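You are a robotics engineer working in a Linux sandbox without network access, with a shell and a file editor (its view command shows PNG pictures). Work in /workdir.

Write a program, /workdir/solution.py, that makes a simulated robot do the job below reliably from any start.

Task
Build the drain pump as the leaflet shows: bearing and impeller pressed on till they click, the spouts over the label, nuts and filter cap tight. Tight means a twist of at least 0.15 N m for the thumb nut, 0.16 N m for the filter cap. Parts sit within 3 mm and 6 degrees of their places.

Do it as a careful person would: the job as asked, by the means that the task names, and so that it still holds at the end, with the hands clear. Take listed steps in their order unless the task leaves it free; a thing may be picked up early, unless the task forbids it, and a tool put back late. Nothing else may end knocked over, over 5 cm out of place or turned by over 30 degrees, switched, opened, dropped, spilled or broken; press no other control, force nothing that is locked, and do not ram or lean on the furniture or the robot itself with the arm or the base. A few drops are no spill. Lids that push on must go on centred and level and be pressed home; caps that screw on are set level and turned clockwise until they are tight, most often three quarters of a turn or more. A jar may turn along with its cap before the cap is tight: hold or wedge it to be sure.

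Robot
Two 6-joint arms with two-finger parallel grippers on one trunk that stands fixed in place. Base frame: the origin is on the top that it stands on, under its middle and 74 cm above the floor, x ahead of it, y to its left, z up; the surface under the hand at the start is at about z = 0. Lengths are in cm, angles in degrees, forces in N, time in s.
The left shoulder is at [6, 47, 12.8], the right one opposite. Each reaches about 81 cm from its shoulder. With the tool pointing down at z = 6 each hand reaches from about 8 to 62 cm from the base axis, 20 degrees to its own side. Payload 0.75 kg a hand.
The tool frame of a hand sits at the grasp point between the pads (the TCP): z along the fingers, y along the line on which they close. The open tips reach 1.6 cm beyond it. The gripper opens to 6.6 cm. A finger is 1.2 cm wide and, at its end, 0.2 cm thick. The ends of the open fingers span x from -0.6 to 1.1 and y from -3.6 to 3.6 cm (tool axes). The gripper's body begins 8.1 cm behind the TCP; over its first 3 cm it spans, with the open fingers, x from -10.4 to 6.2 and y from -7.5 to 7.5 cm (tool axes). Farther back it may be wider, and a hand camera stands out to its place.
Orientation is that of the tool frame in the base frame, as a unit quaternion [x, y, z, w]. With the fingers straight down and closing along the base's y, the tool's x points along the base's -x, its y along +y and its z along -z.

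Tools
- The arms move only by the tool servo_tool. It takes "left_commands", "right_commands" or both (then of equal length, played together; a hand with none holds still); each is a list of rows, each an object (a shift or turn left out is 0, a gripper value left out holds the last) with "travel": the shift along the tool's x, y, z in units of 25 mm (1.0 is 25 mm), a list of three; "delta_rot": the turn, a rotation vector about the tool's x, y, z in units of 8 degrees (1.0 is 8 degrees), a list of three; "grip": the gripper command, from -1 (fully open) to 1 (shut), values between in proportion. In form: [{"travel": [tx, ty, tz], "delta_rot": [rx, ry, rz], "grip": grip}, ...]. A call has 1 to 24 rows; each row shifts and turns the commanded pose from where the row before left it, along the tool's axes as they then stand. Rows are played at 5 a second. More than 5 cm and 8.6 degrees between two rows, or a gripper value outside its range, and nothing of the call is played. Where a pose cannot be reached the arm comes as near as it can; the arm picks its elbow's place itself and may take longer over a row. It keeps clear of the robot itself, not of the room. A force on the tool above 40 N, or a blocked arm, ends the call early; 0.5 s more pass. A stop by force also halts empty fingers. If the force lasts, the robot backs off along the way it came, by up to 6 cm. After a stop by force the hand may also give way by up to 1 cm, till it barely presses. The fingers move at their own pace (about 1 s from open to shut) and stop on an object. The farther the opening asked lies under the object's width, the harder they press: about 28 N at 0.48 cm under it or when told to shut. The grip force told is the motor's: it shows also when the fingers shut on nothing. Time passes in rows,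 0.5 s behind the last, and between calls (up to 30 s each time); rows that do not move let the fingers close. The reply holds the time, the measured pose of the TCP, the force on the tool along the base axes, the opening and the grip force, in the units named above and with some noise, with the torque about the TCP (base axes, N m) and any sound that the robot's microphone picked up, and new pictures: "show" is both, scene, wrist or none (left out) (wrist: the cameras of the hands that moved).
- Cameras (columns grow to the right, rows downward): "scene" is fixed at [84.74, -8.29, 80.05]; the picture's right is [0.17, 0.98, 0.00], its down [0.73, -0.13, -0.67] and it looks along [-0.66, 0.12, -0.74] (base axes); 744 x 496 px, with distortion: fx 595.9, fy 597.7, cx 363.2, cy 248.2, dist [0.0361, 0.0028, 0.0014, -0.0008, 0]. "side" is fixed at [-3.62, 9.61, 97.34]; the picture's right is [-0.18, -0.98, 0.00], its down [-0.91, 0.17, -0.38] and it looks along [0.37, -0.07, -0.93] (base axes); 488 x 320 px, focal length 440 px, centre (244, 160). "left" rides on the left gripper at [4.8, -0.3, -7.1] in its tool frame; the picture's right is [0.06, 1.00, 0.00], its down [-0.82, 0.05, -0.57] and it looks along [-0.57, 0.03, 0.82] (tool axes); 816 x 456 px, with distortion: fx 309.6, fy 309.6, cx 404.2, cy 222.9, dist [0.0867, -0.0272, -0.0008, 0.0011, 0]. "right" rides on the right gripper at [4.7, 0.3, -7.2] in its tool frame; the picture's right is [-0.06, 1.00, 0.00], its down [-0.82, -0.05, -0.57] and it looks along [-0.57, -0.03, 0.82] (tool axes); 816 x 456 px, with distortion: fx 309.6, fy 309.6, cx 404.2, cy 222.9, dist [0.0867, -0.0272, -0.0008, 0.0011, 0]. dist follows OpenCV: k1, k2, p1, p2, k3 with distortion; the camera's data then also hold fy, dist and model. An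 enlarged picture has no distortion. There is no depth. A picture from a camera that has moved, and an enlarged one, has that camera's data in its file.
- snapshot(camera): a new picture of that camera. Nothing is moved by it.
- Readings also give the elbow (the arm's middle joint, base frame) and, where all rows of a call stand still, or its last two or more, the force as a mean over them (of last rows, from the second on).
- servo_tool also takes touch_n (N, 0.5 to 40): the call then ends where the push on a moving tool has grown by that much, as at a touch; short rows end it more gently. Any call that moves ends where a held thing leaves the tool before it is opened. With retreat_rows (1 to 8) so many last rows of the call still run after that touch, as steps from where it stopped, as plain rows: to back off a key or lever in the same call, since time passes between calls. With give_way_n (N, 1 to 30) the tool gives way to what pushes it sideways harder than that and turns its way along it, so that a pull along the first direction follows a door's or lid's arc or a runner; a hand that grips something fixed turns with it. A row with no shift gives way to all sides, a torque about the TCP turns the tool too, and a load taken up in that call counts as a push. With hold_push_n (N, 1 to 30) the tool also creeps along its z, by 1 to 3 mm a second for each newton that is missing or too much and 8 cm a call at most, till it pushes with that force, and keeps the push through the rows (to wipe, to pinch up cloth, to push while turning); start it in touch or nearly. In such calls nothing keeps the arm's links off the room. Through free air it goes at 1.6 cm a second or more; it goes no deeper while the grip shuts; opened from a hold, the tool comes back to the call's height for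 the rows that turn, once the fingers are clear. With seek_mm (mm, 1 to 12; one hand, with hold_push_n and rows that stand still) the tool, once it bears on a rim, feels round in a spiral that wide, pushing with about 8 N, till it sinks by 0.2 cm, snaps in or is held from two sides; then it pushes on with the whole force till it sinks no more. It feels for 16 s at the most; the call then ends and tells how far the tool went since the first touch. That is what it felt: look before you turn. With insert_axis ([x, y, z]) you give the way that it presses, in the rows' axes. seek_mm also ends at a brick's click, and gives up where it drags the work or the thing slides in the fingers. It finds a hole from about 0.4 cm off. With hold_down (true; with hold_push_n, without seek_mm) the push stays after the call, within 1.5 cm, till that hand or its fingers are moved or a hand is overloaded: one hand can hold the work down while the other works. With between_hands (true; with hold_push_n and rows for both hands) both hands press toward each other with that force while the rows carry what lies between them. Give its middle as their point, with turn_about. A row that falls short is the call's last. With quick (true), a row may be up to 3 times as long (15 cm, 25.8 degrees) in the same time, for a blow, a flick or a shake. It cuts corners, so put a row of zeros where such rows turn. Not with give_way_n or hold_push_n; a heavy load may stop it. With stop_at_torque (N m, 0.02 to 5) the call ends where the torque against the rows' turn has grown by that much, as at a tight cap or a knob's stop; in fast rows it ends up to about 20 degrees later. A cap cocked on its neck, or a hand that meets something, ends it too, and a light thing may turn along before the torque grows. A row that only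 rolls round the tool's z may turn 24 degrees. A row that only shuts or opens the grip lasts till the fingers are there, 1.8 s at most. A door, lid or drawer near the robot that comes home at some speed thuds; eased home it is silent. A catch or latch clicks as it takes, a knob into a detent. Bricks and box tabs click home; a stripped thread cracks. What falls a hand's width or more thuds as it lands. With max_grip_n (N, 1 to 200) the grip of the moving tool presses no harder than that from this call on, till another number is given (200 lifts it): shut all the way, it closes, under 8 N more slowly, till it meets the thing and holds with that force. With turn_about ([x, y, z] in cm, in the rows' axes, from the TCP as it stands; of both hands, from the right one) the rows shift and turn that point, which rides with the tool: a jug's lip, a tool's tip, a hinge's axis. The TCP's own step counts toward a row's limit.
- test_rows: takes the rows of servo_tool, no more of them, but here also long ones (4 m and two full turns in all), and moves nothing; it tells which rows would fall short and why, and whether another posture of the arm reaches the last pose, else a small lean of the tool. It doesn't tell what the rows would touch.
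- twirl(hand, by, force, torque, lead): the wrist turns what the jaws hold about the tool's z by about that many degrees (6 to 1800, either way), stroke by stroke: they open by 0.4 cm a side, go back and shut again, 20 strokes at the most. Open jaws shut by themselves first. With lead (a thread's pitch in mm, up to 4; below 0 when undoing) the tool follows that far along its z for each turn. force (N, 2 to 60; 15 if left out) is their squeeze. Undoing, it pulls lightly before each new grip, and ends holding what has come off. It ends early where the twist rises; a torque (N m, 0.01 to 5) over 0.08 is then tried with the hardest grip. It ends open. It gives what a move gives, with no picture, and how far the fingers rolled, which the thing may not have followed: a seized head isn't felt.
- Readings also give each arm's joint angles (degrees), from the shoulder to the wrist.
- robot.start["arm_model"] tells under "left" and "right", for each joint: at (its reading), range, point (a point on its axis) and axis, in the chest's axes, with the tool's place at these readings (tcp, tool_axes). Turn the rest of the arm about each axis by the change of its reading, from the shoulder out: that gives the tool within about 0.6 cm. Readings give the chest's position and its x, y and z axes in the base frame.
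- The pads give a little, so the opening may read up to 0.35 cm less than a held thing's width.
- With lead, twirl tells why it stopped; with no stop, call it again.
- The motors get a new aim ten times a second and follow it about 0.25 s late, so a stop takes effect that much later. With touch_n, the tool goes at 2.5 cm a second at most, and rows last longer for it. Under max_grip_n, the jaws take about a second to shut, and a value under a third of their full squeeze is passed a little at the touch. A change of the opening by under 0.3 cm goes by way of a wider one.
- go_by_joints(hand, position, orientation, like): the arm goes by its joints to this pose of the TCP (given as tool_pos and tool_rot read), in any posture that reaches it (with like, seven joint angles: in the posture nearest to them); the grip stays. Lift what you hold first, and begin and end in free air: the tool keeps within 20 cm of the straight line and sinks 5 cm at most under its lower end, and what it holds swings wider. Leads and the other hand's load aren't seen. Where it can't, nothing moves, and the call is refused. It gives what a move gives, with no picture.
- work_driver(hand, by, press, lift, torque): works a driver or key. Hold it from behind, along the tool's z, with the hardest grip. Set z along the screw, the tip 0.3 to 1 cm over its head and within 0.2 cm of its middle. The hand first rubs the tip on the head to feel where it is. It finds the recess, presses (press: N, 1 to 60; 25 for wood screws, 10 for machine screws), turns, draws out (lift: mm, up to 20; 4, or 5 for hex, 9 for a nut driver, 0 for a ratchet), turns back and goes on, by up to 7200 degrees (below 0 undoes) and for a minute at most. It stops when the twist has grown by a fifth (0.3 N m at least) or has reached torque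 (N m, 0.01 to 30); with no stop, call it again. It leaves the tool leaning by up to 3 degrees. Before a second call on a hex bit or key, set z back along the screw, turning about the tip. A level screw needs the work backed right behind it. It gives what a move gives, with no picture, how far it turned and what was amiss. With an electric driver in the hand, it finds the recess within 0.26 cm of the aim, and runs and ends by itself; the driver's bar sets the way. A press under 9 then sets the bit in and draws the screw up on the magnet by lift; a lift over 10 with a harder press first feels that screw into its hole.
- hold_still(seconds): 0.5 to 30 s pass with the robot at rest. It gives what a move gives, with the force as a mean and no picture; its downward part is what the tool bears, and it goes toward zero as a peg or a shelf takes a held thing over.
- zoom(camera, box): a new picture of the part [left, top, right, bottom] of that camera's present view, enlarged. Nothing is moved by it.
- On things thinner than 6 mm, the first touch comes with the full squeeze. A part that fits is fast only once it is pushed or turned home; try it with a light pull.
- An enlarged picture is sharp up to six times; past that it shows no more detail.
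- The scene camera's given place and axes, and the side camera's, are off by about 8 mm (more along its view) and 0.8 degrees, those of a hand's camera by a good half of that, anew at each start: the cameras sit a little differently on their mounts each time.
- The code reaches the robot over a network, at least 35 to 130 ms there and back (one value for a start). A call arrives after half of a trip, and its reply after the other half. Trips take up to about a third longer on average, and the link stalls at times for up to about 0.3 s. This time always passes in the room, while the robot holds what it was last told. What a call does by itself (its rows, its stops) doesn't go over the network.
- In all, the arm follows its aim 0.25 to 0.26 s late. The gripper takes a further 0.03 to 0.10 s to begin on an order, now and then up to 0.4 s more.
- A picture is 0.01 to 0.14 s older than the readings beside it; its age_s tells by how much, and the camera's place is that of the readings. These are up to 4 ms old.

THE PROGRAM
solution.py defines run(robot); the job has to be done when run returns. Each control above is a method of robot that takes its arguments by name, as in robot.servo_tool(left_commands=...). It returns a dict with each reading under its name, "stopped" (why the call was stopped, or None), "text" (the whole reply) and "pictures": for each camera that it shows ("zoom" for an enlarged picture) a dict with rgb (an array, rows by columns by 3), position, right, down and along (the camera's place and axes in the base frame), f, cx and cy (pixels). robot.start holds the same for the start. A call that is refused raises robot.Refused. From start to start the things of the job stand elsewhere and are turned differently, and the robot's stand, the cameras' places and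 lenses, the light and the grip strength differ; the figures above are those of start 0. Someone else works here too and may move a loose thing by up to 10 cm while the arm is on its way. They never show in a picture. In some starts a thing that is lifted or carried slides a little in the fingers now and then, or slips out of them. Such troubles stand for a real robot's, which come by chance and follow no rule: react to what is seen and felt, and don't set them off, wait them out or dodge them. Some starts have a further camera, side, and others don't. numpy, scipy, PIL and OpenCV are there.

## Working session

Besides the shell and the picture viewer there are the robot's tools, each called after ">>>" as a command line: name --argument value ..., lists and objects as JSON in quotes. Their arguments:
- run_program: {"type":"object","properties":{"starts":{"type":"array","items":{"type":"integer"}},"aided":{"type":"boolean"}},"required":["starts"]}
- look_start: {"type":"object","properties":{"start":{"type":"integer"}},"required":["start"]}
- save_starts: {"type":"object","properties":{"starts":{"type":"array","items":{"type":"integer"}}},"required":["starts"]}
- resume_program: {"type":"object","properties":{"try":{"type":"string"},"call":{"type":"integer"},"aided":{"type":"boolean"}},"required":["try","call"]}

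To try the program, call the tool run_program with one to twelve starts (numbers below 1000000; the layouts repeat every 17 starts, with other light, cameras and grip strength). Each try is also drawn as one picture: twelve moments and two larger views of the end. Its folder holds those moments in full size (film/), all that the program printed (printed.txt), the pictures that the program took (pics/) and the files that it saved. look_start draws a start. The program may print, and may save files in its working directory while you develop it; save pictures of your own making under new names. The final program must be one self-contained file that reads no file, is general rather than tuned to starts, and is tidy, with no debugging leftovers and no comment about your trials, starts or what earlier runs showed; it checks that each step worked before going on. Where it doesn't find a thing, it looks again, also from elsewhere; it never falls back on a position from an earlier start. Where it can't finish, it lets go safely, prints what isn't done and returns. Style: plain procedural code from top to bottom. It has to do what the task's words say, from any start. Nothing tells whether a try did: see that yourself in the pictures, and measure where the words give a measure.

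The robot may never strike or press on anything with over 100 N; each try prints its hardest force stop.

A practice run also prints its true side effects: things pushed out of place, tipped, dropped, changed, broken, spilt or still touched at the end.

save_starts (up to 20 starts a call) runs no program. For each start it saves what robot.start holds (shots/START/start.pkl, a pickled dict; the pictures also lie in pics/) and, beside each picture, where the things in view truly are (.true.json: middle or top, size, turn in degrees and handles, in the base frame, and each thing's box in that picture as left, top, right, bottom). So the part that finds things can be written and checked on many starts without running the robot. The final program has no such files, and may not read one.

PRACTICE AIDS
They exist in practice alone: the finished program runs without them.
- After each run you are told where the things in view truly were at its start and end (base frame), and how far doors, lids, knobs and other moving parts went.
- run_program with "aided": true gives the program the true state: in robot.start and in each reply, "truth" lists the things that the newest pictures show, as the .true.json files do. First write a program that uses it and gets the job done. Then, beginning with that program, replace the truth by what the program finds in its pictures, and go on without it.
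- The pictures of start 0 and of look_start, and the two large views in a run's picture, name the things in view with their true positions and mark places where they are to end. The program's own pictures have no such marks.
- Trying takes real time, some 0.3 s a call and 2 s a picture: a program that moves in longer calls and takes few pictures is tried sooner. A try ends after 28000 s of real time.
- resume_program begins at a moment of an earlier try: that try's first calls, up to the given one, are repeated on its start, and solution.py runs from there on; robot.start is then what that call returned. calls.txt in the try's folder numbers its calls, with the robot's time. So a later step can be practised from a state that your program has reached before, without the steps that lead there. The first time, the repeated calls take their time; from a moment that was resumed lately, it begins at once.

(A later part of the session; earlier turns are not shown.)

```bash
cd /workdir && ls && wc -l src/* && cat build.sh && cat mock.py
```

```text
a.pkl
b.pkl
build.sh
cal.pkl
cs.py
dev.py
dimfit.py
ds.pkl
ds.py
ds2.pkl
ds2.py
ds3.py
ds4.py
ds5.pkl
ds5.py
ds6.py
ds7.py
ed.py
exp
hs.py
ins.py
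lg.sh
mock.py
mont.py
motor_fit.pkl
mv.py
nl.sh
nutv.py
old
pics
pmodels.py
rc.py
resume.sh
rp.py
rt.py
rt2.py
rt3.py
rt4.py
runs
shots
shrink.py
solution.py
sp.py
src
src_020
src_022
src_023
src_024
st.py
start0
t1.py
t10.py
t11.py
t12.py
t13.py
t14.py
t2.py
t3.py
t4.py
t5.py
t6.py
t7.py
t8.py
t9.py
tv.py
two.py
    90 src/a_head.py
   112 src/b_geom.py
    94 src/c_models.py
   231 src/d_fit.py
   185 src/e_arm.py
   275 src/f_see.py
   117 src/g_room.py
   239 src/h_find.py
   249 src/i_hand.py
   286 src/j_fit.py
    59 src/k_main.py
    66 src/trace.py
  2003 total
#!/bin/sh
# build.sh [exp] : dev build ; build.sh final : clean build
cd /workdir
if [ "$1" = final ]; then cat src/[a-k]_*.py | grep -v '# DEV$' > solution.py
else cat src/[a-k]_*.py src/trace.py ${1:+exp/$1.py} > solution.py; fi
python -c "import ast;ast.parse(open('solution.py').read())" && wc -l solution.py
"""kinematic mock: checks planning logic on all layouts. usage: mock.py start..."""
import sys, pickle, json, os, time, glob, traceback
os.environ['OPENBLAS_NUM_THREADS']='1'
import numpy as np
def one(n):
    S={}
    exec(compile(open('/workdir/solution.py').read(),'solution.py','exec'),S)
    g=type('G',(),{k:staticmethod(v) if callable(v) else v for k,v in S.items() if not k.startswith('__')})
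    os.makedirs('/tmp/mock/%d'%n,exist_ok=True); os.chdir('/tmp/mock/%d'%n)
    if os.path.exists('log.txt'): os.remove('log.txt')
    start=pickle.load(open('/workdir/shots/%d/start.pkl'%n,'rb'))
    seen={}
    for f in glob.glob('/workdir/shots/%d/pics/*.true.json'%n):
        for t in json.load(open(f))['things']:
            if t['name'] in S['_NAMES']: seen[t['name'],tuple(t['centre'])]=t
    W=[]
    for t in seen.values():
        k=S['_NAMES'][t['name']]; p=g.truth_pose(t)
        if t['tilt']>2:
            p=g.shift(*t['centre'])@g.turn('y',-t['tilt'])@g.turn('z',t['yaw'])@g.shift(*-g.middle_of(S['MODELS'][k]))@g.shift(y={'motor':-1.1}.get(k,0))
        W.append({'kind':k,'pose':p,'turned':0})
    if len(W)!=11: print('only',[w['kind'] for w in W])
    ring=[w for w in W if w['kind']=='ring'][0]
    W.append({'kind':'collar','pose':g.shift(ring['pose'][0,3]-9.3,ring['pose'][1,3]-4.6,0.9)})
    hits={}
    class R:
        class Refused(Exception): pass
        def __init__(s):
            s.start=start; s.t=0; s.A={}
            for a in('left','right'):
                p=g.shift(*start[a+'_tool_pos']); p[:3,:3]=S['Rotation'].from_quat(start[a+'_tool_rot']).as_matrix()
                s.A[a]={'p':p,'gap':6.6,'held':None,'T':0.1,'mount':g.inverse(p)@g.camera_pose(start['pictures'][a])}
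        def reply(s,stopped=None,text=''):
            r={'time_s':s.t,'stopped':stopped,'text':text or 'time_s','pictures':{'zoom':None}}
            for a,A in s.A.items():
                r.update({a+'_tool_pos':A['p'][:3,3].tolist(),a+'_tool_rot':S['Rotation'].from_matrix(A['p'][:3,:3]).as_quat().tolist(),a+'_finger_gap':A['gap'],a+'_force':[0,0,0],a+'_wrist_torque':[0,0,A['T']],a+'_gripper_force':0})
            return r
        def zoom(s,camera,box):
            s.t+=.15; r=s.reply(); p=dict(start['pictures'][camera]); h,w=p['rgb'].shape[:2]; json.dumps(box)
            assert 0<=box[0]<box[2]<=w and 0<=box[1]<box[3]<=h,box
            z=w/(box[2]-box[0]); p.update(f=p['f']*z,cx=(p['cx']-box[0])*z,cy=(p['cy']-box[1])*z,dist=None)
            if camera in s.A:
                c=s.A[camera]['p']@s.A[camera]['mount']; p.update(position=c[:3,3],right=c[:3,0],down=c[:3,1],along=c[:3,2])
            r['pictures']={'zoom':p}; return r
        def servo_tool(s,**k):
            a='left' if 'left_commands' in k else 'right'; A=s.A[a]; rows=k[a+'_commands']; text=''
            json.dumps(k)
            assert 1<=len(rows)<=24
            s.t+=.6
            for r in rows:
                s.t+=.2
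                tr=np.array(r.get('travel',[0,0,0]))*2.5; ro=np.array(r.get('delta_rot',[0,0,0]))*8.
                assert np.linalg.norm(tr)<=5 and (np.linalg.norm(ro)<=8.6 or (not tr.any() and not ro[:2].any() and abs(ro[2])<=24)),r
                if 'grip' in r:
                    want=(1-r['grip'])*3.3; tip=g.apply(A['p'],S['TIP'])
                    if len(rows)==1: s.t+=.6
                    if want>A['gap'] or not A['held']:
                        if A['held']:
                            w=A['held']; A['held']=None; w['on']=w['pose'][2,3]>8
                            low=g.apply(w['pose'],S['MODELS'][w['kind']]['points'])[:,2].min()
                            if low<1.3 and g.tilt(w['pose'])<45 and (w['kind']!='rotor' or g.distance(w['pose'],W[[x['kind'] for x in W].index('motor')]['pose'])>1): w['pose']=g.swung(g.shift(z=.9-w['pose'][2,3])@w['pose'],w['pose'][:3,2],S['UP'])
                        old=A['gap']; A['gap']=want
                        for w in W:
                            for G in (S['GRIPS'].get(w['kind']),S['SIDE_GRIPS'].get(w['kind'])):
                                if G and want<G['width']<old and not w.get('buried') and np.linalg.norm(g.apply(w['pose'],(0,0,G['height']))-tip)<(1.9 if w['kind']=='cap' else 1.0) and G['width']-.1>A['gap']:
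                                    A['gap']=G['width']-.1; A['held']=w; A['hold']=g.inverse(A['p'])@w['pose']
                d=g.shift(*tr); d[:3,:3]=S['Rotation'].from_rotvec(np.radians(ro)).as_matrix()
                before=A['p']; A['p']=A['p']@d; w=A['held']; A['T']=.1*np.sign(ro[2]) if ro[2] else A['T']
                if w and w['kind'] in('nut','cap') and not tr.any() and ro[2]>0:
                    w['turned']+=ro[2]; full={'nut':2300,'cap':1080}[w['kind']]
                    w['pose'][2,3]=.9+S['THREADS'][w['kind']]['tight']+.7*max(0,1-w['turned']/full)
                    if w['turned']>full:
                        A['T']=.4
                        if 'stop_at_torque' in k: return s.reply('torque')
                elif w and tr.any() and not w.get('on'):
                    z=w['pose'][2,3]; w['pose']=A['p']@A['hold']
                    if w['kind'] in S['CLICKING'] and z>S['HEIGHTS'][w['kind']][1]+.9>w['pose'][2,3]: text='heard: snap'
                for pose in (A['p'],g.nudged(before,g.step_between(before,A['p'])/2)):
                  for o in W:
                    if o is not w and not o.get('buried') and g.distance(o['pose'],pose)<22:
                        loc=g.apply(g.inverse(pose)@o['pose'],S['MODELS'][o['kind']]['points'][::2])
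                        c=min((loc@b['planes'][:,:3].T+b['planes'][:,3]).max(axis=1).min() for b in s.blocks(A['gap']))
                        if c<-0.1: hits.setdefault((o['kind'],w and w['kind']),[]).append((S['_T']['calls'],round(float(c),1)))
            return s.reply(None,text)
        cache={}
        def blocks(s,gap):
            gap=round(gap,1)
            if gap not in s.cache: s.cache[gap]=g.hand_blocks(gap)
            return s.cache[gap]
    robot=R()
    def nearest(kind,pose): return min((w for w in W if w['kind']==kind),key=lambda w:np.linalg.norm(w['pose'][:3,3]-pose[:3,3]))
    def matches(model,guesses,covariance,view,slack,screens=(),keep=4,likely=None):
        np.linalg.inv(covariance)
        kinds=[k.replace('pump','motor') for k,v in S['MODELS'].items() if v is model]
        info=np.linalg.inv(g.spread(.02,.02,.2,.2))
        if not kinds: return [{'pose':guesses[0],'information':info,'score':.8,'count':200}]
        out=[]; mid=g.middle_of(model)
        for w in W:
            if w['kind']==kinds[0] and any(np.linalg.norm(g.apply(w['pose'],mid)-g.apply(q,mid))<slack*1.25+.5 and g.angle_between(q[:3,2],w['pose'][:3,2])<16 for q in guesses):
                if slack==.7 and w['pose'][2,3]<guesses[0][2,3]: w['pose'][2,3]=guesses[0][2,3]
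                if slack==.7 and w['kind']=='housing':
                    for o in W: o['buried']=o['kind'] in('rotor','bearing','impeller','ring')
                c=len(g.visible_edges(model,w['pose'],view,[*view['screens'],*screens])[0])
                g.log(' look',kinds[0],c)
                out.append({'pose':g.nearest_twin(kinds[0],w['pose'].copy(),guesses[0]),'information':info,'score':.7,'count':c})
        return out
    S.update(matches=matches,has_colour=lambda *a:True,make_view=lambda p:g.make_lens(p)|{'screens':[]},trace=lambda *a:None,checkpoint=lambda job,name,*e:g.log('CHECKPOINT',name),STICKING=np.zeros(6))
    t0=time.process_time()
    try: S['run'](robot)
    except Exception: print(''.join(traceback.format_exc().splitlines(True)[-9:]))
    L=open('log.txt').read()
    print(n,'calls',S['_T']['calls'],'t %.0f cpu %.0f'%(robot.t,time.process_time()-t0),'visits',L.count('VISIT'),'reloc',[l.split()[3] for l in L.splitlines() if 'RELOCATE' in l],'hits',{k:(len(v),v[0][0],min(x[1] for x in v)) for k,v in hits.items()},flush=True)
for n in sys.argv[1:]: one(int(n))
```

```bash
cd /workdir && cat src/a_head.py src/b_geom.py src/c_models.py
```

```text
"""Builds the drain pump: rotor, bearing, impeller, seal ring, housing, thumb nuts, filter and cap.

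Every part is located by fitting a 3-D model of its edges to the pictures. Lengths are in cm, angles in degrees;
a pose is a 4 x 4 matrix.
"""
from functools import partial

import cv2
import numpy as np
from scipy.ndimage import gaussian_filter1d
from scipy.spatial import ConvexHull, KDTree
from scipy.spatial.transform import Rotation

UP = np.array([0.0, 0.0, 1.0])


# ---------------------------------------------------------------- poses

def shift(x=0.0, y=0.0, z=0.0):
    pose = np.eye(4)
    pose[:3, 3] = x, y, z
    return pose


def turn(axis, degrees):
    i, j = {'x': (1, 2), 'y': (2, 0), 'z': (0, 1)}[axis]
    pose = np.eye(4)
    pose[i, i] = pose[j, j] = np.cos(np.radians(degrees))
    pose[j, i] = np.sin(np.radians(degrees))
    pose[i, j] = -pose[j, i]
    return pose


def unit(vector):
    return np.asarray(vector, float) / (np.linalg.norm(vector, axis=-1, keepdims=True) + 1e-12)


def inverse(pose):
    result = np.eye(4)
    result[:3, :3] = pose[:3, :3].T
    result[:3, 3] = -pose[:3, :3].T @ pose[:3, 3]
    return result


def apply(pose, points):
    return np.asarray(points, float) @ pose[:3, :3].T + pose[:3, 3]


def nudged(pose, step):
    """The pose shifted by step[:3] and turned about its own origin by the rotation vector step[3:] (radians)."""
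    result = pose.copy()
    result[:3, :3] = Rotation.from_rotvec(step[3:]).as_matrix() @ pose[:3, :3]
    result[:3, 3] += step[:3]
    return result


def step_between(start, end):
    return np.r_[end[:3, 3] - start[:3, 3], Rotation.from_matrix(end[:3, :3] @ start[:3, :3].T).as_rotvec()]


def cross_matrix(v):
    return np.array([[0, -v[2], v[1]], [v[2], 0, -v[0]], [-v[1], v[0], 0.0]])


def wrapped(angle, period=360.0):
    return (angle + period / 2) % period - period / 2


def angle_between(a, b):
    return np.degrees(np.arctan2(np.linalg.norm(np.cross(a, b)), np.dot(a, b)))


def heading(vector):
    return np.degrees(np.arctan2(vector[1], vector[0]))


def tilt(pose):
    return angle_between(pose[:3, 2], UP)


def swung(pose, old, new):
    """The pose turned about its origin by the least rotation that takes the direction old to new."""
    return nudged(pose, np.r_[0, 0, 0, unit(np.cross(old, new)) * np.radians(angle_between(old, new))])


def spread(across, height, lean, spin):
    """Covariance of a pose from its standard deviations in cm and degrees."""
    return np.diag(np.r_[across, across, height, np.radians([lean, lean, spin])] ** 2)


# ---------------------------------------------------------------- solids and their visible edges

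def lathe(profile, place=np.eye(4), smooth=()):
    """A turned solid; the profile runs through (radius, height) with the material on its left."""
    return {'profile': np.array(profile, float), 'place': place, 'smooth': smooth}


def block(corners, place=np.eye(4), drawn=True):
    """The convex solid spanned by the corners, with its planes and its sharp edges."""
    points = apply(place, corners)
    hull = ConvexHull(points)
    edges = []
    for face, neighbours in enumerate(hull.neighbors):
        for other in neighbours:
            if drawn and other > face and hull.equations[face, :3] @ hull.equations[other, :3] < 0.85:
                edges.append(sorted(set(hull.simplices[face]) & set(hull.simplices[other])))
    return {'planes': np.unique(hull.equations.round(6), axis=0), 'edges': [points[edge] for edge in sorted(edges)],
            'corners': points}


def box(xs, ys, zs, place=np.eye(4), drawn=True):
    return block([(x, y, z) for x in xs for y in ys for z in zs], place, drawn)


def fractions(length, spacing, least=1):
    count = max(least, int(round(length / spacing)))
    return (np.arange(count) + 0.5) / count


def make_model(solids, spacing):
    """Collects the solids and samples points and tangents along their sharp edges."""
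    points, tangents = [np.zeros((0, 3))], [np.zeros((0, 3))]
    for solid in solids:
        for a, b in solid.get('edges', ()):
            along = fractions(np.linalg.norm(b - a), spacing)[:, None]
            points.append(a + along * (b - a))
            tangents.append(np.tile(unit(b - a), (len(along), 1)))
        for index, (radius, height) in enumerate(solid.get('profile', ())):
            closing = index > 0 and np.allclose(solid['profile'][0], (radius, height))
            if radius > 0 and index not in solid['smooth'] and not closing:
                angle = 2 * np.pi * fractions(2 * np.pi * radius, spacing, 12)
                cos, sin, zero = np.cos(angle), np.sin(angle), np.zeros(len(angle))
                points.append(apply(solid['place'], np.c_[radius * cos, radius * sin, zero + height]))
                tangents.append(np.c_[-sin, cos, zero] @ solid['place'][:3, :3].T)
    return {'solids': solids, 'spacing': spacing, 'points': np.vstack(points), 'tangents': np.vstack(tangents)}


def hides(model, eye, points):
    """Which of the points (in the model's frame) the model hides from the eye."""
    hidden = np.zeros(len(points), bool)
    reach = np.linalg.norm(eye - points, axis=1, keepdims=True)
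    rays = (eye - points) / reach
    with np.errstate(divide='ignore', invalid='ignore'):
        for solid in model['solids']:
            if 'planes' in solid:
                normals, offsets = solid['planes'][:, :3], solid['planes'][:, 3]
                rate = rays @ normals.T + 1e-12
                crossing = -(points @ normals.T + offsets + 0.004) / rate
                enter = np.where(rate < 0, crossing, 0).max(axis=1, initial=0)
                hidden |= enter < np.minimum(np.where(rate > 0, crossing, np.inf).min(axis=1), reach[:, 0])
            if 'profile' not in solid:
                continue
            p, d = apply(inverse(solid['place']), points), rays @ solid['place'][:3, :3]
            (r0, z0), (dr, dz) = solid['profile'][:-1].T, np.diff(solid['profile'], axis=0).T
            flat = np.abs(dz) < 1e-6
            slope = dr / np.where(flat, 1, dz)
            radius, growth = r0 + slope * (p[:, 2:] - z0), slope * d[:, 2:]
            a = d[:, :1] ** 2 + d[:, 1:2] ** 2 - growth ** 2
            b = p[:, :1] * d[:, :1] + p[:, 1:2] * d[:, 1:2] - radius * growth
            root = np.sqrt(b * b - a * (p[:, :1] ** 2 + p[:, 1:2] ** 2 - radius ** 2))
            for sign in (-1, 1):
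                t = np.where(flat, (z0 - p[:, 2:]) / d[:, 2:], (-b + sign * root) / a)
                r = np.hypot(p[:, :1] + t * d[:, :1], p[:, 1:2] + t * d[:, 1:2])
                along = np.where(flat, (r - r0) / dr, (p[:, 2:] + t * d[:, 2:] - z0) / dz)
                hidden |= ((t > 0.02) & (t < reach) & (along >= 0) & (along <= 1)).any(axis=1)
    return hidden


def outlines(model, eye):
    """Points and tangents where the turned surfaces curve out of sight."""
    points, tangents = [np.zeros((0, 3))], [np.zeros((0, 3))]
    for solid in model['solids']:
        if 'profile' not in solid:
            continue
        x, y, z = apply(inverse(solid['place']), eye)
        for (r0, z0), (r1, z1) in zip(solid['profile'][:-1], solid['profile'][1:]):
            if z1 - z0 < 0.15 or max(r0, r1) == 0:
                continue
            cosine = (r0 + (r1 - r0) / (z1 - z0) * (z - z0)) / max(np.hypot(x, y), 1e-6)
            for sign in (-1, 1) if abs(cosine) < 0.95 else ():
                angle = np.arctan2(y, x) + sign * np.arccos(cosine)
                a, b = apply(solid['place'], [(r * np.cos(angle), r * np.sin(angle), h) for r, h in ((r0, z0), (r1, z1))])
                along = fractions(z1 - z0, model['spacing'])[:, None]
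                points.append(a + along * (b - a))
                tangents.append(np.tile(unit(b - a), (len(along), 1)))
    return np.vstack(points), np.vstack(tangents)


def visible_edges(model, pose, view, screens=(), margin=3):
    """The model's edge points and tangents (its own frame) that the view shows past the screening (model, pose) pairs."""
    eye = apply(inverse(pose), view['pose'][:3, 3])
    points, tangents = (np.vstack(pair) for pair in zip((model['points'], model['tangents']), outlines(model, eye)))
    keep = np.abs((unit(eye - points) * tangents).sum(axis=1)) < 0.97
    if margin is not None:
        keep &= in_view(view, apply(pose, points), margin)
    points, tangents = points[keep], tangents[keep]
    for screen, place in [(model, pose), *screens]:
        keep = ~hides(screen, apply(inverse(place), view['pose'][:3, 3]), apply(inverse(place) @ pose, points))
        points, tangents = points[keep], tangents[keep]
    return points, tangents


# ---------------------------------------------------------------- the parts of the kit

POST_CIRCLE = 5.6
POSTS = [turn('z', angle) @ shift(y=POST_CIRCLE) for angle in (0, 120, 240)]


def motor_solids():
    """The origin lies under the bore; the label faces -y."""
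    corners = [(5.8, 6.2), (-5.8, 6.2), (-5.8, -4.0), (5.8, -4.0)]
    plate = [(x + 0.78 * np.cos(a), y + 0.78 * np.sin(a), z) for k, (x, y) in enumerate(corners)
             for a in np.radians(90 * k + np.arange(0, 91, 22.5)) for z in (0.03, 0.28)]
    solids = [block(plate),
              lathe([(0, 4.0), (3.7, 4.0), (3.7, 4.59), (2.7, 4.59), (2.7, 5.28), (2.58, 5.4), (2.39, 5.4), (2.39, 4.59),
                     (1.065, 4.59), (1.065, 0.4), (0, 0.4)], smooth=(9,)),
              box((-2.2, 2.2), (-2, 2), (0.3, 3.9), drawn=False),
              box((-3.1, 3.1), (-4.0, -1.2), (0.3, 3.4), drawn=False),
              box((-2.44, 2.44), (-4.78, -4.03), (0.3, 2.84))]
    for post in POSTS:
        solids.append(lathe([(0.59, 0.3), (0.59, 7.63), (0.293, 7.63), (0.293, 9.2), (0.193, 9.3), (0, 9.3)], post, (3,)))
        solids.append(box((-0.385, 0.385), (-2.0, -0.4), (4.02, 4.585), post))
    return solids


def housing_solids(place):
    """The spouts face -y."""
    solids = [lathe([(0, 0.06), (3.5, 0.06), (3.5, 3.33), (3.3, 3.5), (2.5, 3.5), (2.5, 7.59), (1.98, 7.59), (1.98, 3.5),
                     (1.25, 3.5), (1.25, 0.5), (0, 0.5)], place, (3, 7, 9))]
    for post in (place @ post for post in POSTS):
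        solids.append(lathe([(0.354, 3.1), (1.005, 3.1), (1.005, 3.47), (0.354, 3.47), (0.354, 3.1)], post))
        solids.append(box((-0.79, 0.79), (-2.5, -0.6), (3.105, 3.465), post))
        solids.append(box((-0.76, 0.76), (-2.5, -0.6), (3.05, 3.52), post, drawn=False))
    for height, radius, end in ((5.1, 1.4, 6.2), (1.8, 1.0, 6.77)):
        solids.append(lathe([(radius, 2.2), (radius, end - 0.62), (radius + 0.12, end - 0.6), (radius, end),
                             (radius - 0.21, end), (radius - 0.21, 2.2)], place @ shift(z=height) @ turn('x', 90),
                            (0, 1, 5)))
    return solids


MODELS = {
    'motor': make_model(motor_solids(), 0.25),
    'rotor': make_model([lathe([(0, 0.03), (0.945, 0.03), (0.945, 3.55), (0.298, 3.56), (0.298, 6.12), (0.208, 6.2),
                                (0, 6.2)], smooth=(4,))], 0.1),
    'bearing': make_model([lathe([(0.33, 0), (1.0, 0), (1.0, 0.36), (1.395, 0.36), (1.395, 1.12), (1.315, 1.2),
                                  (0.33, 1.2), (0.33, 0)])], 0.08),
    'impeller': make_model([lathe([(0, 1.2), (0.33, 0.03), (1.7, 0.03), (1.7, 0.285), (0.6, 0.285), (0.6, 1.57), (0, 1.57)])]
                           + [box((0.4, 1.695), (-0.113, 0.113), (0.285, 1.51), turn('z', a)) for a in (0, 90, 180, 270)], 0.1),
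    'ring': make_model([lathe([(2.755, 0.07), (3.1, 0.07), (3.1, 0.43), (2.755, 0.43), (2.755, 0.07)])], 0.2),
    'housing': make_model(housing_solids(shift()), 0.2),
    'nut': make_model([lathe([(0.33, 0.05), (0.7, 0), (0.7, 0.4), (1.1, 0.4), (1.1, 1.52), (1.02, 1.6), (0.33, 1.6),
                              (0.33, 0.05)])], 0.07),
    'filter': make_model([lathe([(0, 0), (1.7, 0), (1.905, 0.21), (0, 0.21)]), lathe([(1.75, 3.5), (1.75, 0.2)], smooth=(0, 1)),
                          {'edges': [apply(turn('z', angle), [(1.885, y, 0.35), (1.885, y, 3.5)])
                                     for angle in range(0, 360, 30) for y in (-0.145, 0.145)]},
                          lathe([(0, 3.5), (1.905, 3.5), (1.905, 3.76), (1.85, 3.81), (0, 3.81)], smooth=(3,)),
                          box((-1.075, 1.075), (-0.233, 0.233), (3.81, 5.18))], 0.14),
    'cap': make_model([lathe([(0, 2.4), (2.58, 0.05), (2.895, 0.05), (2.895, 2.68), (2.775, 2.8), (0, 2.8)]),
                       box((-2.115, 2.115), (-0.385, 0.385), (2.8, 3.88))], 0.15),
    'collar': make_model([lathe([(0.99, 0), (1.405, 0), (1.405, 0.7), (0.99, 0.7), (0.99, 0)])], 0.1),
    'pump': make_model(motor_solids() + housing_solids(shift(z=4.56)), 0.25),
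}
SYMMETRY = {'motor': 360, 'rotor': 0, 'bearing': 0, 'impeller': 90, 'ring': 0, 'housing': 360, 'nut': 0, 'filter': 180,
            'cap': 180, 'collar': 0, 'pump': 360}
# The ranges of log(red / green) and log(blue / green); parts that aren't listed are grey.
GREY = ((-0.5, 0.25), (-0.4, 0.3))
COLOURS = {'bearing': ((-0.15, 0.7), (-3.0, -0.5)), 'impeller': ((-2.5, -0.4), (-1.5, -0.1)), 'ring': ((0.15, 2.2), (-0.8, 0.2)),
           'filter': ((-1.8, -0.25), (0.2, 1.2)), 'collar': ((0.0, 0.45), (-0.85, -0.18))}
TIP = np.array([0.3, 0.0, 1.6])


def finger_corners(gap, side, length):
    """A finger's near and far, inner and outer corners at a length behind its tip, in the tool frame."""
    return [(x, side * (gap / 2 + y), TIP[2] - length) for x in (TIP[0] + 0.515 + 0.19 * length, TIP[0] - 0.515 - 0.355 * length)
            for y in (0.097 * length, 0.08 + 0.47 * length)]


def finger_outline(gap):
    """The finger edges that stand out against the board in the hand's own camera."""
    edges = []
    for side in (-1, 1):
        tip, back = np.array(finger_corners(gap, side, 0)), np.array(finger_corners(gap, side, 3))
        edges += [(tip[0], tip[2]), (tip[1], back[1]), (tip[2], back[2])]
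    return make_model([{'edges': edges}], 0.1)


def finger_screen(gap):
    """What the fingers hide from the hand's own camera."""
    solids = []
    for side in (-1, 1):
        solids.append(block(finger_corners(gap - 0.08, side, -0.06) + finger_corners(gap, side, 7.5), shift(x=0.03), False))
        solids.append(block([(x, side * (gap / 2 + y), z) for x, z in ((1.5, -2.0), (2.6, -3.6), (2.6, -7.5), (-2, -7.5))
                             for y in (0.5, 5)], drawn=False))
    return make_model(solids, 1)
```

```bash
cd /workdir && cat src/d_fit.py src/e_arm.py
```

```text
# ---------------------------------------------------------------- fitting models to pictures

def camera_pose(picture):
    pose = shift(*picture['position'])
    pose[:3, :3] = Rotation.from_matrix(np.c_[picture['right'], picture['down'], picture['along']]).as_matrix()
    return pose


def make_lens(picture):
    """A camera's data."""
    return {'pose': camera_pose(picture), 'f': float(picture['f']), 'centre': np.array([picture['cx'], picture['cy']]) - 0.5,
            'size': np.array(np.shape(picture['rgb'])[1::-1]),
            'bulge': np.zeros(5) if picture.get('dist') is None else np.asarray(picture['dist'], float)}


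def make_view(picture):
    """An undistorted picture with its camera's data and the level of its grain."""
    image, lens = np.asarray(picture['rgb'], np.float32), make_lens(picture)
    if lens['bulge'].any():
        matrix = np.array([[lens['f'], 0, lens['centre'][0]], [0, lens['f'], lens['centre'][1]], [0, 0, 1]])
        image = cv2.undistort(image, matrix, lens['bulge'])
    soft = cv2.GaussianBlur(image, (0, 0), 1.0)
    grain = np.percentile(np.linalg.norm(soft[:, 2:] - soft[:, :-2], axis=2)[::3, ::3], 50) / 2
    return lens | {'image': image, 'grain': max(grain, 0.3), 'fields': {}, 'screens': []}


def project(view, points):
    local = apply(inverse(view['pose']), points)
    return view['centre'] + view['f'] * local[..., :2] / np.maximum(local[..., 2:], 0.1)


def in_view(view, points, margin=0):
    pixels = project(view, points)
    return ((pixels >= margin) & (pixels <= view['size'] - 1 - margin)).all(axis=-1)


def sight_line(view, pixel):
    return view['pose'][:3, :3] @ unit(np.r_[(np.asarray(pixel) - view['centre']) / view['f'], 1])


def edge_pixels(view, pose, points, tangents):
    """Pixels and unit normals of edge points."""
    pixels = project(view, apply(pose, points))
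    along = unit(project(view, apply(pose, points + 0.01 * tangents)) - pixels)
    return pixels, np.c_[-along[:, 1], along[:, 0]]


def sample(image, pixels):
    pixels = pixels.astype(np.float32)
    return cv2.remap(image, pixels[..., 0], pixels[..., 1], cv2.INTER_LINEAR, borderMode=cv2.BORDER_REPLICATE)


def edges_across(view, pixels, normals, reach):
    """Offsets along the normals and weights of the clearest edges within reach of each pixel."""
    offsets = np.arange(-reach - 3, reach + 4)
    line = pixels[:, None] + offsets[None, :, None] * normals[:, None]
    side = np.c_[normals[:, 1], -normals[:, 0]][:, None]
    strips = [sample(view['image'], line + k * side) for k in (-3, -1.5, 0, 1.5, 3)]
    across = np.linalg.norm(gaussian_filter1d(sum(strips) / 5, 1.0, axis=1, order=1), axis=2)
    along = np.linalg.norm(gaussian_filter1d((strips[3] + strips[4] - strips[0] - strips[1]) / 9, 1.0, axis=1), axis=2)
    left, mid, right = across[:, 2:-4], across[:, 3:-3], across[:, 4:-2]
    clear = np.maximum(mid - 1.5 * along[:, 3:-3] - 0.6 * view['grain'], 0) * ((mid > left) & (mid >= right))
    best = np.argsort(-clear, axis=1)[:, :5]
    left, mid, right, clear = (np.take_along_axis(v, best, axis=1) for v in (left, mid, right, clear))
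    places = best - reach + np.clip(0.5 * (left - right) / np.minimum(left - 2 * mid + right, -1e-6), -0.5, 0.5)
    return places, clear / (clear + 1.2 * view['grain'])


def edge_jacobian(view, pose, points, normals):
    """How far each edge point moves along its normal (pixels) for a step of the pose."""
    world = apply(pose, points)
    local = apply(inverse(view['pose']), world)
    slope = np.c_[normals, -(normals * local[:, :2]).sum(axis=1) / local[:, 2]] * view['f'] / local[:, 2:]
    slope = slope @ view['pose'][:3, :3].T
    return np.c_[slope, np.cross(world - pose[:3, 3], slope)]


def proof_of(pixels, normals, matched, apart):
    """How surely matched edge points show a thing: crowded ones count as one, and edges of all directions must match."""
    shares = np.minimum(3 / KDTree(pixels).query_ball_point(pixels, 1.5 * apart, return_length=True), 1)
    weighted = normals.T * shares
    weakest = np.linalg.eigvals(np.linalg.solve(weighted @ normals + np.eye(2), weighted * matched @ normals)).real.min()
    return (np.average(matched, weights=shares) + weakest) / 2 * min(shares.sum() / 150, 1)


def no_fit(pose):
    return {'pose': pose, 'information': np.zeros((6, 6)), 'score': 0.0, 'proof': 0.0, 'count': 0}


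def refine(model, prior, covariance, view, screens, reaches):
    """Pulls the model's edges onto those of the picture; gives the pose, its information matrix and how well it matches."""
    stiffness, pose, fit = np.linalg.inv(covariance), prior, no_fit(prior)
    for reach in reaches:
        points, tangents = visible_edges(model, pose, view, [*view['screens'], *screens])
        if len(points) < 12:
            return fit
        pixels, normals = edge_pixels(view, pose, points, tangents)
        places, weights = edges_across(view, pixels, normals, reach)
        jacobian = edge_jacobian(view, pose, points, normals)
        away, step = step_between(prior, pose), np.zeros(6)
        for sigma in np.geomspace(reach / 2.2, max(reach / 8, 0.7), 12):
            misses = places - (jacobian @ step)[:, None]
            pull = weights * np.exp(-0.5 * (misses / sigma) ** 2)
            total = pull.sum(axis=1)
            trust = total / (total + 0.15) * min(1.0, 60 / len(points)) / sigma ** 2
            information = jacobian.T @ (jacobian * trust[:, None])
            wanted = (pull * places).sum(axis=1) / (total + 1e-9)
            step = np.linalg.solve(information + stiffness, jacobian.T @ (trust * wanted) - stiffness @ away)
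        pose = nudged(pose, step)
        nearness = np.exp(-0.5 * ((places - (jacobian @ step)[:, None]) / 1.2) ** 2)
        apart = model['spacing'] * view['f'] / np.linalg.norm(pose[:3, 3] - view['pose'][:3, 3])
        fit = {'pose': pose, 'information': information, 'score': (weights * nearness).max(axis=1).mean(),
               'proof': proof_of(pixels, normals, (weights ** 0.6 * nearness).max(axis=1), apart), 'count': len(points)}
    return fit


def edge_field(view, scale):
    """Edge directions (as doubled angles) of the reduced picture, each with a strength between 0 and 1."""
    if scale not in view['fields']:
        image = cv2.resize(view['image'], None, fx=1 / scale, fy=1 / scale, interpolation=cv2.INTER_AREA)
        image = cv2.GaussianBlur(image, (0, 0), 0.8)
        gx, gy = (cv2.Scharr(image, cv2.CV_32F, *order) / 32 for order in ((1, 0), (0, 1)))
        power = (gx * gx + gy * gy).sum(axis=2)
        floor = (2.2 * view['grain'] / scale ** 0.5) ** 2 + (0.025 * image.mean(axis=2)) ** 2
        weight = 1 / (power + floor + 0.5 * cv2.GaussianBlur(power, (0, 0), 2.5))
        view['fields'][scale] = np.dstack([(gx * gx - gy * gy).sum(axis=2) * weight,
                                           2 * (gx * gy).sum(axis=2) * weight]).astype(np.float32)
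    return view['fields'][scale]


def direction_maps(view, scale):
    """For each of twelve directions, how well the edge at each pixel of the reduced picture agrees with it."""
    if ('maps', scale) not in view['fields']:
        field = edge_field(view, scale)
        strength = np.linalg.norm(field, axis=2)
        maps = []
        for angle in np.arange(12) * np.pi / 6:
            agreement = np.maximum(field @ np.float32([np.cos(angle), np.sin(angle)]), 0) / (strength + 1e-6)
            maps.append(cv2.GaussianBlur(strength * (agreement ** 4 - 0.15), (0, 0), 0.7))
        view['fields']['maps', scale] = np.stack(maps)
    return view['fields']['maps', scale]


def slide_scores(view, pixels, normals, scale, reach, strict):
    """How well the edge points match when slid by each offset within reach (pixels of the reduced picture).

    A strict match needs the edges across the prevailing direction as well as those along it.
    """
    maps = direction_maps(view, scale)
    cells = np.round((pixels + 0.5) / scale - 0.5).astype(int)
    bins = np.round(np.arctan2(normals[:, 1], normals[:, 0]) * 12 / np.pi).astype(int) % 12
    entries = np.unique(np.c_[cells, bins], axis=0)
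    entries = entries[np.linspace(0, len(entries) - 1, min(len(entries), 300)).astype(int)]
    doubled = np.exp(1j * np.pi / 6 * entries[:, 2])
    across = ((doubled * doubled.sum().conjugate()).real < 0).astype(int)
    sums = np.zeros((2, 2 * reach + 1, 2 * reach + 1), np.float32)
    for (x, y, direction), group in zip(entries, across):
        x0, y0 = max(x - reach, 0), max(y - reach, 0)
        patch = maps[direction, y0:max(y + reach + 1, 0), x0:max(x + reach + 1, 0)]
        sums[group, y0 - y + reach:, x0 - x + reach:][:patch.shape[0], :patch.shape[1]] += patch
    weakest = np.minimum(sums[0] / (len(across) - across.sum() + 1), sums[1] / (across.sum() + 1))
    scores = sums.sum(axis=0) / len(entries)
    return (0.65 * scores + 0.35 * weakest).astype(np.float32) if strict else scores


def peaks(scores, count, apart):
    """The best local maxima as (value, (column, row))."""
    rows, columns = np.nonzero(scores >= cv2.dilate(scores, np.ones((2 * apart + 1,) * 2, np.uint8)))
    order = np.argsort(-scores[rows, columns])[:count]
    return [(float(scores[rows[k], columns[k]]), np.array([columns[k], rows[k]])) for k in order]


def middle_of(model):
    return (model['points'].min(axis=0) + model['points'].max(axis=0)) * (0, 0, 0.5)


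def matches(model, guesses, covariance, view, slack, screens=(), keep=4, likely=None):
    """Fits of the model from the guessed poses that match best when slid across the picture by up to slack (cm).

    In a wide search, likely tells which poses are worth a fit, and only a few are tried at any one place.
    """
    eye, middle = view['pose'][:3, 3], middle_of(model)
    per_cm = view['f'] / np.linalg.norm(apply(guesses[0], middle) - eye)
    scale = int(np.clip(round(per_cm * np.ptp(model['points'], axis=0)[:2].mean() ** 0.5 / (32 if slack < 4 else 20)), 1, 8))
    reach = int(np.ceil(slack * per_cm / scale))
    found = []
    for guess in guesses:
        screening = [*view['screens'], *screens] if slack < 1 else screens if slack < 4 else ()
        points, tangents = visible_edges(model, guess, view, screening, -reach * scale // 2)
        if len(points) < 12:
            continue
        scores = slide_scores(view, *edge_pixels(view, guess, points, tangents), scale, reach, bool(likely))
        found += [(value, guess, (cell - reach) * scale) for value, cell in peaks(scores, 3, 3) if not likely or value > 0.08]
    poses, examined = [], []
    for value, guess, offset in sorted(found, key=lambda entry: -entry[0]):
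        centre = apply(guess, middle)
        pixel = project(view, centre) + offset
        rivals = [(np.linalg.norm(pixel - place) / per_cm, other) for place, other in examined if np.linalg.norm(pixel - place) < per_cm]
        twins = [other for apart, other in rivals if apart < 0.25 and np.trace(other[:3, :3].T @ guess[:3, :3]) > 2.95]
        if likely and (twins or slack > 2 and len(rivals) >= 4):
            continue
        sideways = cross_matrix(sight_line(view, pixel))
        gain = covariance[:3, :3] @ sideways.T @ np.linalg.pinv(sideways @ covariance[:3, :3] @ sideways.T, 1e-6)
        pose = shift(*gain @ sideways @ (eye - centre)) @ guess
        examined.append((pixel, guess))
        poses += [pose] if not likely or likely(pose) else []
        if len(poses) == keep or len(examined) == 6 * keep:
            break
    fits = [refine(model, pose, covariance, view, screens, (2 * scale + 4, scale + 4, 4, 3)) for pose in poses]
    return sorted(fits, key=lambda fit: -fit['score'] * fit['count'] / (fit['count'] + 30))


def search(model, guesses, covariance, view, slack, screens=()):
    """The best fit of the model from the guessed poses."""
    return (matches(model, guesses, covariance, view, slack, screens) + [no_fit(guesses[0])])[0]


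def has_colour(kind, pose, view):
    """Whether the picture has a part's colour inside its outline."""
    eye, pixels = view['pose'][:3, 3], project(view, apply(pose, MODELS[kind]['points']))
    grid = np.stack(np.meshgrid(*np.linspace(pixels.min(axis=0), pixels.max(axis=0), 24).T), axis=2)
    far = apply(view['pose'], 200 * np.dstack([(grid - view['centre']) / view['f'], np.ones((24, 24))]).reshape(-1, 3))
    inside = hides(MODELS[kind], apply(inverse(pose), eye), apply(inverse(pose), far)) & in_view(view, far)
    for screen, place in view['screens']:
        inside &= ~hides(screen, apply(inverse(place), eye), apply(inverse(place), far))
    if not inside.any():
        return False
    red, green, blue = np.log(np.median(sample(view['image'], grid).reshape(-1, 3)[inside], axis=0) + 4)
    return all(low < value < high for value, (low, high) in zip((red - green, blue - green), COLOURS.get(kind, GREY)))


# ---------------------------------------------------------------- the arms

UPPER_ARM, ELBOW_KINK, FOREARM, HAND_LENGTH = 30.585, 11.227, 30.0, 19.97
JOINT_LOW = np.array([-170, -98, 29, -85, 12, -166])
JOINT_HIGH = np.array([170, 66, 172, 85, 122, 166])
STICKING = np.array([0.3, 0.55, 0.33, 0.12, 0.05, 0.25])
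DOWN = np.diag([-1.0, 1.0, -1.0, 1.0])


def call(job, tool, **arguments):
    """Calls a tool of the robot and keeps its readings and the sounds heard."""
    reply = getattr(job['robot'], tool)(**arguments)
    job['readings'].update({key: value for key, value in reply.items() if key != 'pictures'})
    job['heard'] += [word.strip(',;') for line in reply['text'].splitlines() if line.startswith('heard') for word in line.split()]
    return reply


def reading(arm, name):
    return arm['job']['readings'][f"{arm['name']}_{name}"]


def read_pose(arm):
    pose = shift(*reading(arm, 'tool_pos'))
    pose[:3, :3] = Rotation.from_quat(reading(arm, 'tool_rot')).as_matrix()
    return pose


def make_arm(job, name):
    """An arm's state; 'errors' holds its six joint offsets and the six errors of its camera's mount."""
    start = job['robot'].start
    picture = start['pictures'].get(name) or call(job, 'snapshot', camera=name)['pictures'][name]
    links = start['arm_model'][name]
    arm = {'job': job, 'name': name, 'sense': np.sign(links['axis'][0][2]), 'errors': np.zeros(12), 'lag': np.zeros(6),
           'shoulder': np.add(start['chest position'], links['point'][1]), 'held': None, 'hold': None,
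           'lens': make_lens(picture)}
    arm['mount'] = inverse(read_pose(arm)) @ camera_pose(picture)
    return arm


def chain(arm, joints):
    """The tool's pose at these joint angles, and a point on and the direction of each joint's axis."""
    sense = arm['sense']
    links = [('z', sense, 0, 0), ('y', 1, ELBOW_KINK, UPPER_ARM), ('y', 1, -ELBOW_KINK, FOREARM),
             ('z', sense, 0, 0), ('y', 1, 0, 0), ('z', sense, 0, HAND_LENGTH)]
    pose, axes = shift(*arm['shoulder']), []
    for (axis, sign, zero, length), angle in zip(links, joints):
        axes.append((pose[:3, 3], sign * pose[:3, 'xyz'.index(axis)]))
        pose = pose @ turn(axis, sign * angle + zero) @ shift(z=length)
    return pose, axes


def solve_joints(arm, pose):
    """The joint angles for a pose; beyond its reach the arm is left straight."""
    wrist = pose[:3, 3] - HAND_LENGTH * pose[:3, 2] - arm['shoulder']
    bend = np.arccos(np.clip((wrist @ wrist - UPPER_ARM ** 2 - FOREARM ** 2) / (2 * UPPER_ARM * FOREARM), -1, 1))
    lean = (np.arctan2(np.hypot(*wrist[:2]), wrist[2])
            - np.arctan2(FOREARM * np.sin(bend), UPPER_ARM + FOREARM * np.cos(bend)))
    rest = (turn('z', heading(wrist)) @ turn('y', np.degrees(lean + bend)))[:3, :3].T @ pose[:3, :3]
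    return np.array([arm['sense'] * heading(wrist), np.degrees(lean) - ELBOW_KINK, np.degrees(bend) + ELBOW_KINK,
                     arm['sense'] * heading(rest[:, 2]), np.degrees(np.arccos(np.clip(rest[2, 2], -1, 1))),
                     arm['sense'] * heading([-rest[2, 0], rest[2, 1]])])


def joints_of(arm):
    """The true joint angles: the readings with the calibrated offsets."""
    return solve_joints(arm, read_pose(arm)) + arm['errors'][:6]


def tool_pose(arm):
    return chain(arm, joints_of(arm))[0]


def reaches(arm, pose):
    true = solve_joints(arm, pose)
    read = true - arm['errors'][:6]
    return bool(true[2] >= JOINT_LOW[2] and np.all(read >= JOINT_LOW) and np.all(read <= JOINT_HIGH))


def grip_for(gap):
    return float(np.clip(1 - gap / 3.3, -1, 1))


def servo(arm, rows, **options):
    return call(arm['job'], 'servo_tool', **{arm['name'] + '_commands': rows}, **options)


def play(arm, aims, gap=None, rest=0, **options):
    """Plays the steps between successive joint aims as rows; gives the last reply."""
    poses = [chain(arm, aim - arm['errors'][:6])[0] for aim in aims]
    rows = []
    for before, after in zip(poses, poses[1:]):
        step = step_between(np.eye(4), inverse(before) @ after)
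        pieces = int(max(np.linalg.norm(step[:3]) / 4.9, np.degrees(np.linalg.norm(step[3:])) / 8.5)) + 1
        rows += [{'travel': (step[:3] / pieces / 2.5).tolist(), 'delta_rot': (np.degrees(step[3:]) / pieces / 8).tolist()}
                 for _ in range(pieces)]
    rows += [{} for _ in range(rest)]
    if gap is not None:
        rows[0]['grip'] = grip_for(gap)
    for first in range(0, len(rows), 24):
        reply = servo(arm, rows[first:first + 24], **options)
        if reply['stopped']:
            break
    return reply


def drive(arm, path, pressing=False, **options):
    """Moves through the joint angles, aiming past each by what the joint's friction holds back."""
    last, lag = joints_of(arm), arm['lag']
    aims = [last + lag]
    for joints in path:
        lag = np.clip(lag + 12 * (joints - last), -STICKING, STICKING)
        aims.append(joints + lag)
        last = joints
    reply = play(arm, aims, **options)
    arm['lag'] = 0 * lag if reply['stopped'] else aims[-1] - joints_of(arm) if pressing else lag
    return reply


def path_through(arm, poses, pace, joints):
    """Joint angles along straight lines through the poses, at most pace (cm) apart and slowing toward each."""
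    path = []
    for pose in poses:
        start, goal = chain(arm, joints)[0], solve_joints(arm, pose)
        swing = max(np.abs(goal - joints).max(), np.degrees(np.linalg.norm(step_between(start, pose)[3:])))
        count = int(np.ceil(max(np.linalg.norm(pose[:3, 3] - start[:3, 3]) / pace, swing / 7.5, 1)))
        for share in np.r_[np.arange(1, count), count - 0.3, count] / count:
            between = chain(arm, joints + share * (goal - joints))[0]
            between[:3, 3] = start[:3, 3] + share * (pose[:3, 3] - start[:3, 3])
            straight, rounded = solve_joints(arm, between), joints + share * (goal - joints)
            path.append(straight if reaches(arm, between) and np.abs(straight - rounded).max() < 40 else rounded)
        joints = goal
    return path


def move(arm, *poses, pace=3.0, **options):
    return drive(arm, path_through(arm, poses, pace, joints_of(arm)), **options)


def settle(arm, pose, within=0.3, tries=3):
    """Repeats a move in free air until the soft joints have come near enough."""
    for _ in range(tries):
        miss = step_between(tool_pose(arm), pose)
        if np.linalg.norm(miss[:3]) < within and np.degrees(np.linalg.norm(miss[3:])) < 3 * within:
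            return
        drive(arm, [solve_joints(arm, pose)], rest=1)


def lowered(arm, joints, point, height):
    """The joint angles after the shoulder alone has brought a point of the tool to a height."""
    joints = joints.copy()
    for _ in range(3):
        pose, axes = chain(arm, joints)
        place = apply(pose, point)
        joints[1] += np.degrees((height - place[2]) / np.cross(axes[1][1], place - axes[1][0])[2])
    return joints


def trim(arm, point, target, within, tries=4):
    """Turns waist and elbow, the finest joints, until lowering the shoulder would land a point of the tool on the target."""
    for attempt in range(tries + 1):
        joints = joints_of(arm)
        landings = [apply(chain(arm, lowered(arm, joints + change, point, target[2]))[0], point)[:2]
                    for change in (np.zeros(6), np.eye(6)[0], np.eye(6)[2])]
        miss = target[:2] - landings[0]
        if np.linalg.norm(miss) < within * (1 + attempt / 6) or attempt == tries:
            return np.linalg.norm(miss)
        slopes = np.c_[landings[1] - landings[0], landings[2] - landings[0]]
        change = np.linalg.solve(slopes, miss)
        change[np.abs(change) * np.linalg.norm(slopes, axis=0) < 0.6 * within] = 0
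        joints[[0, 2]] += np.clip(0.85 * change, -2, 2)
        drive(arm, [joints], rest=1)


def slacken(arm):
    """Aims the joints at where they stand, so that the hand doesn't creep on when it is shaken."""
    play(arm, [joints_of(arm) + arm['lag'], joints_of(arm)])
    arm['lag'] = np.zeros(6)


def set_gap(arm, gap):
    """Opens or shuts the fingers; gives the opening that they came to."""
    servo(arm, [{'grip': grip_for(gap)}])
    return reading(arm, 'finger_gap')
```

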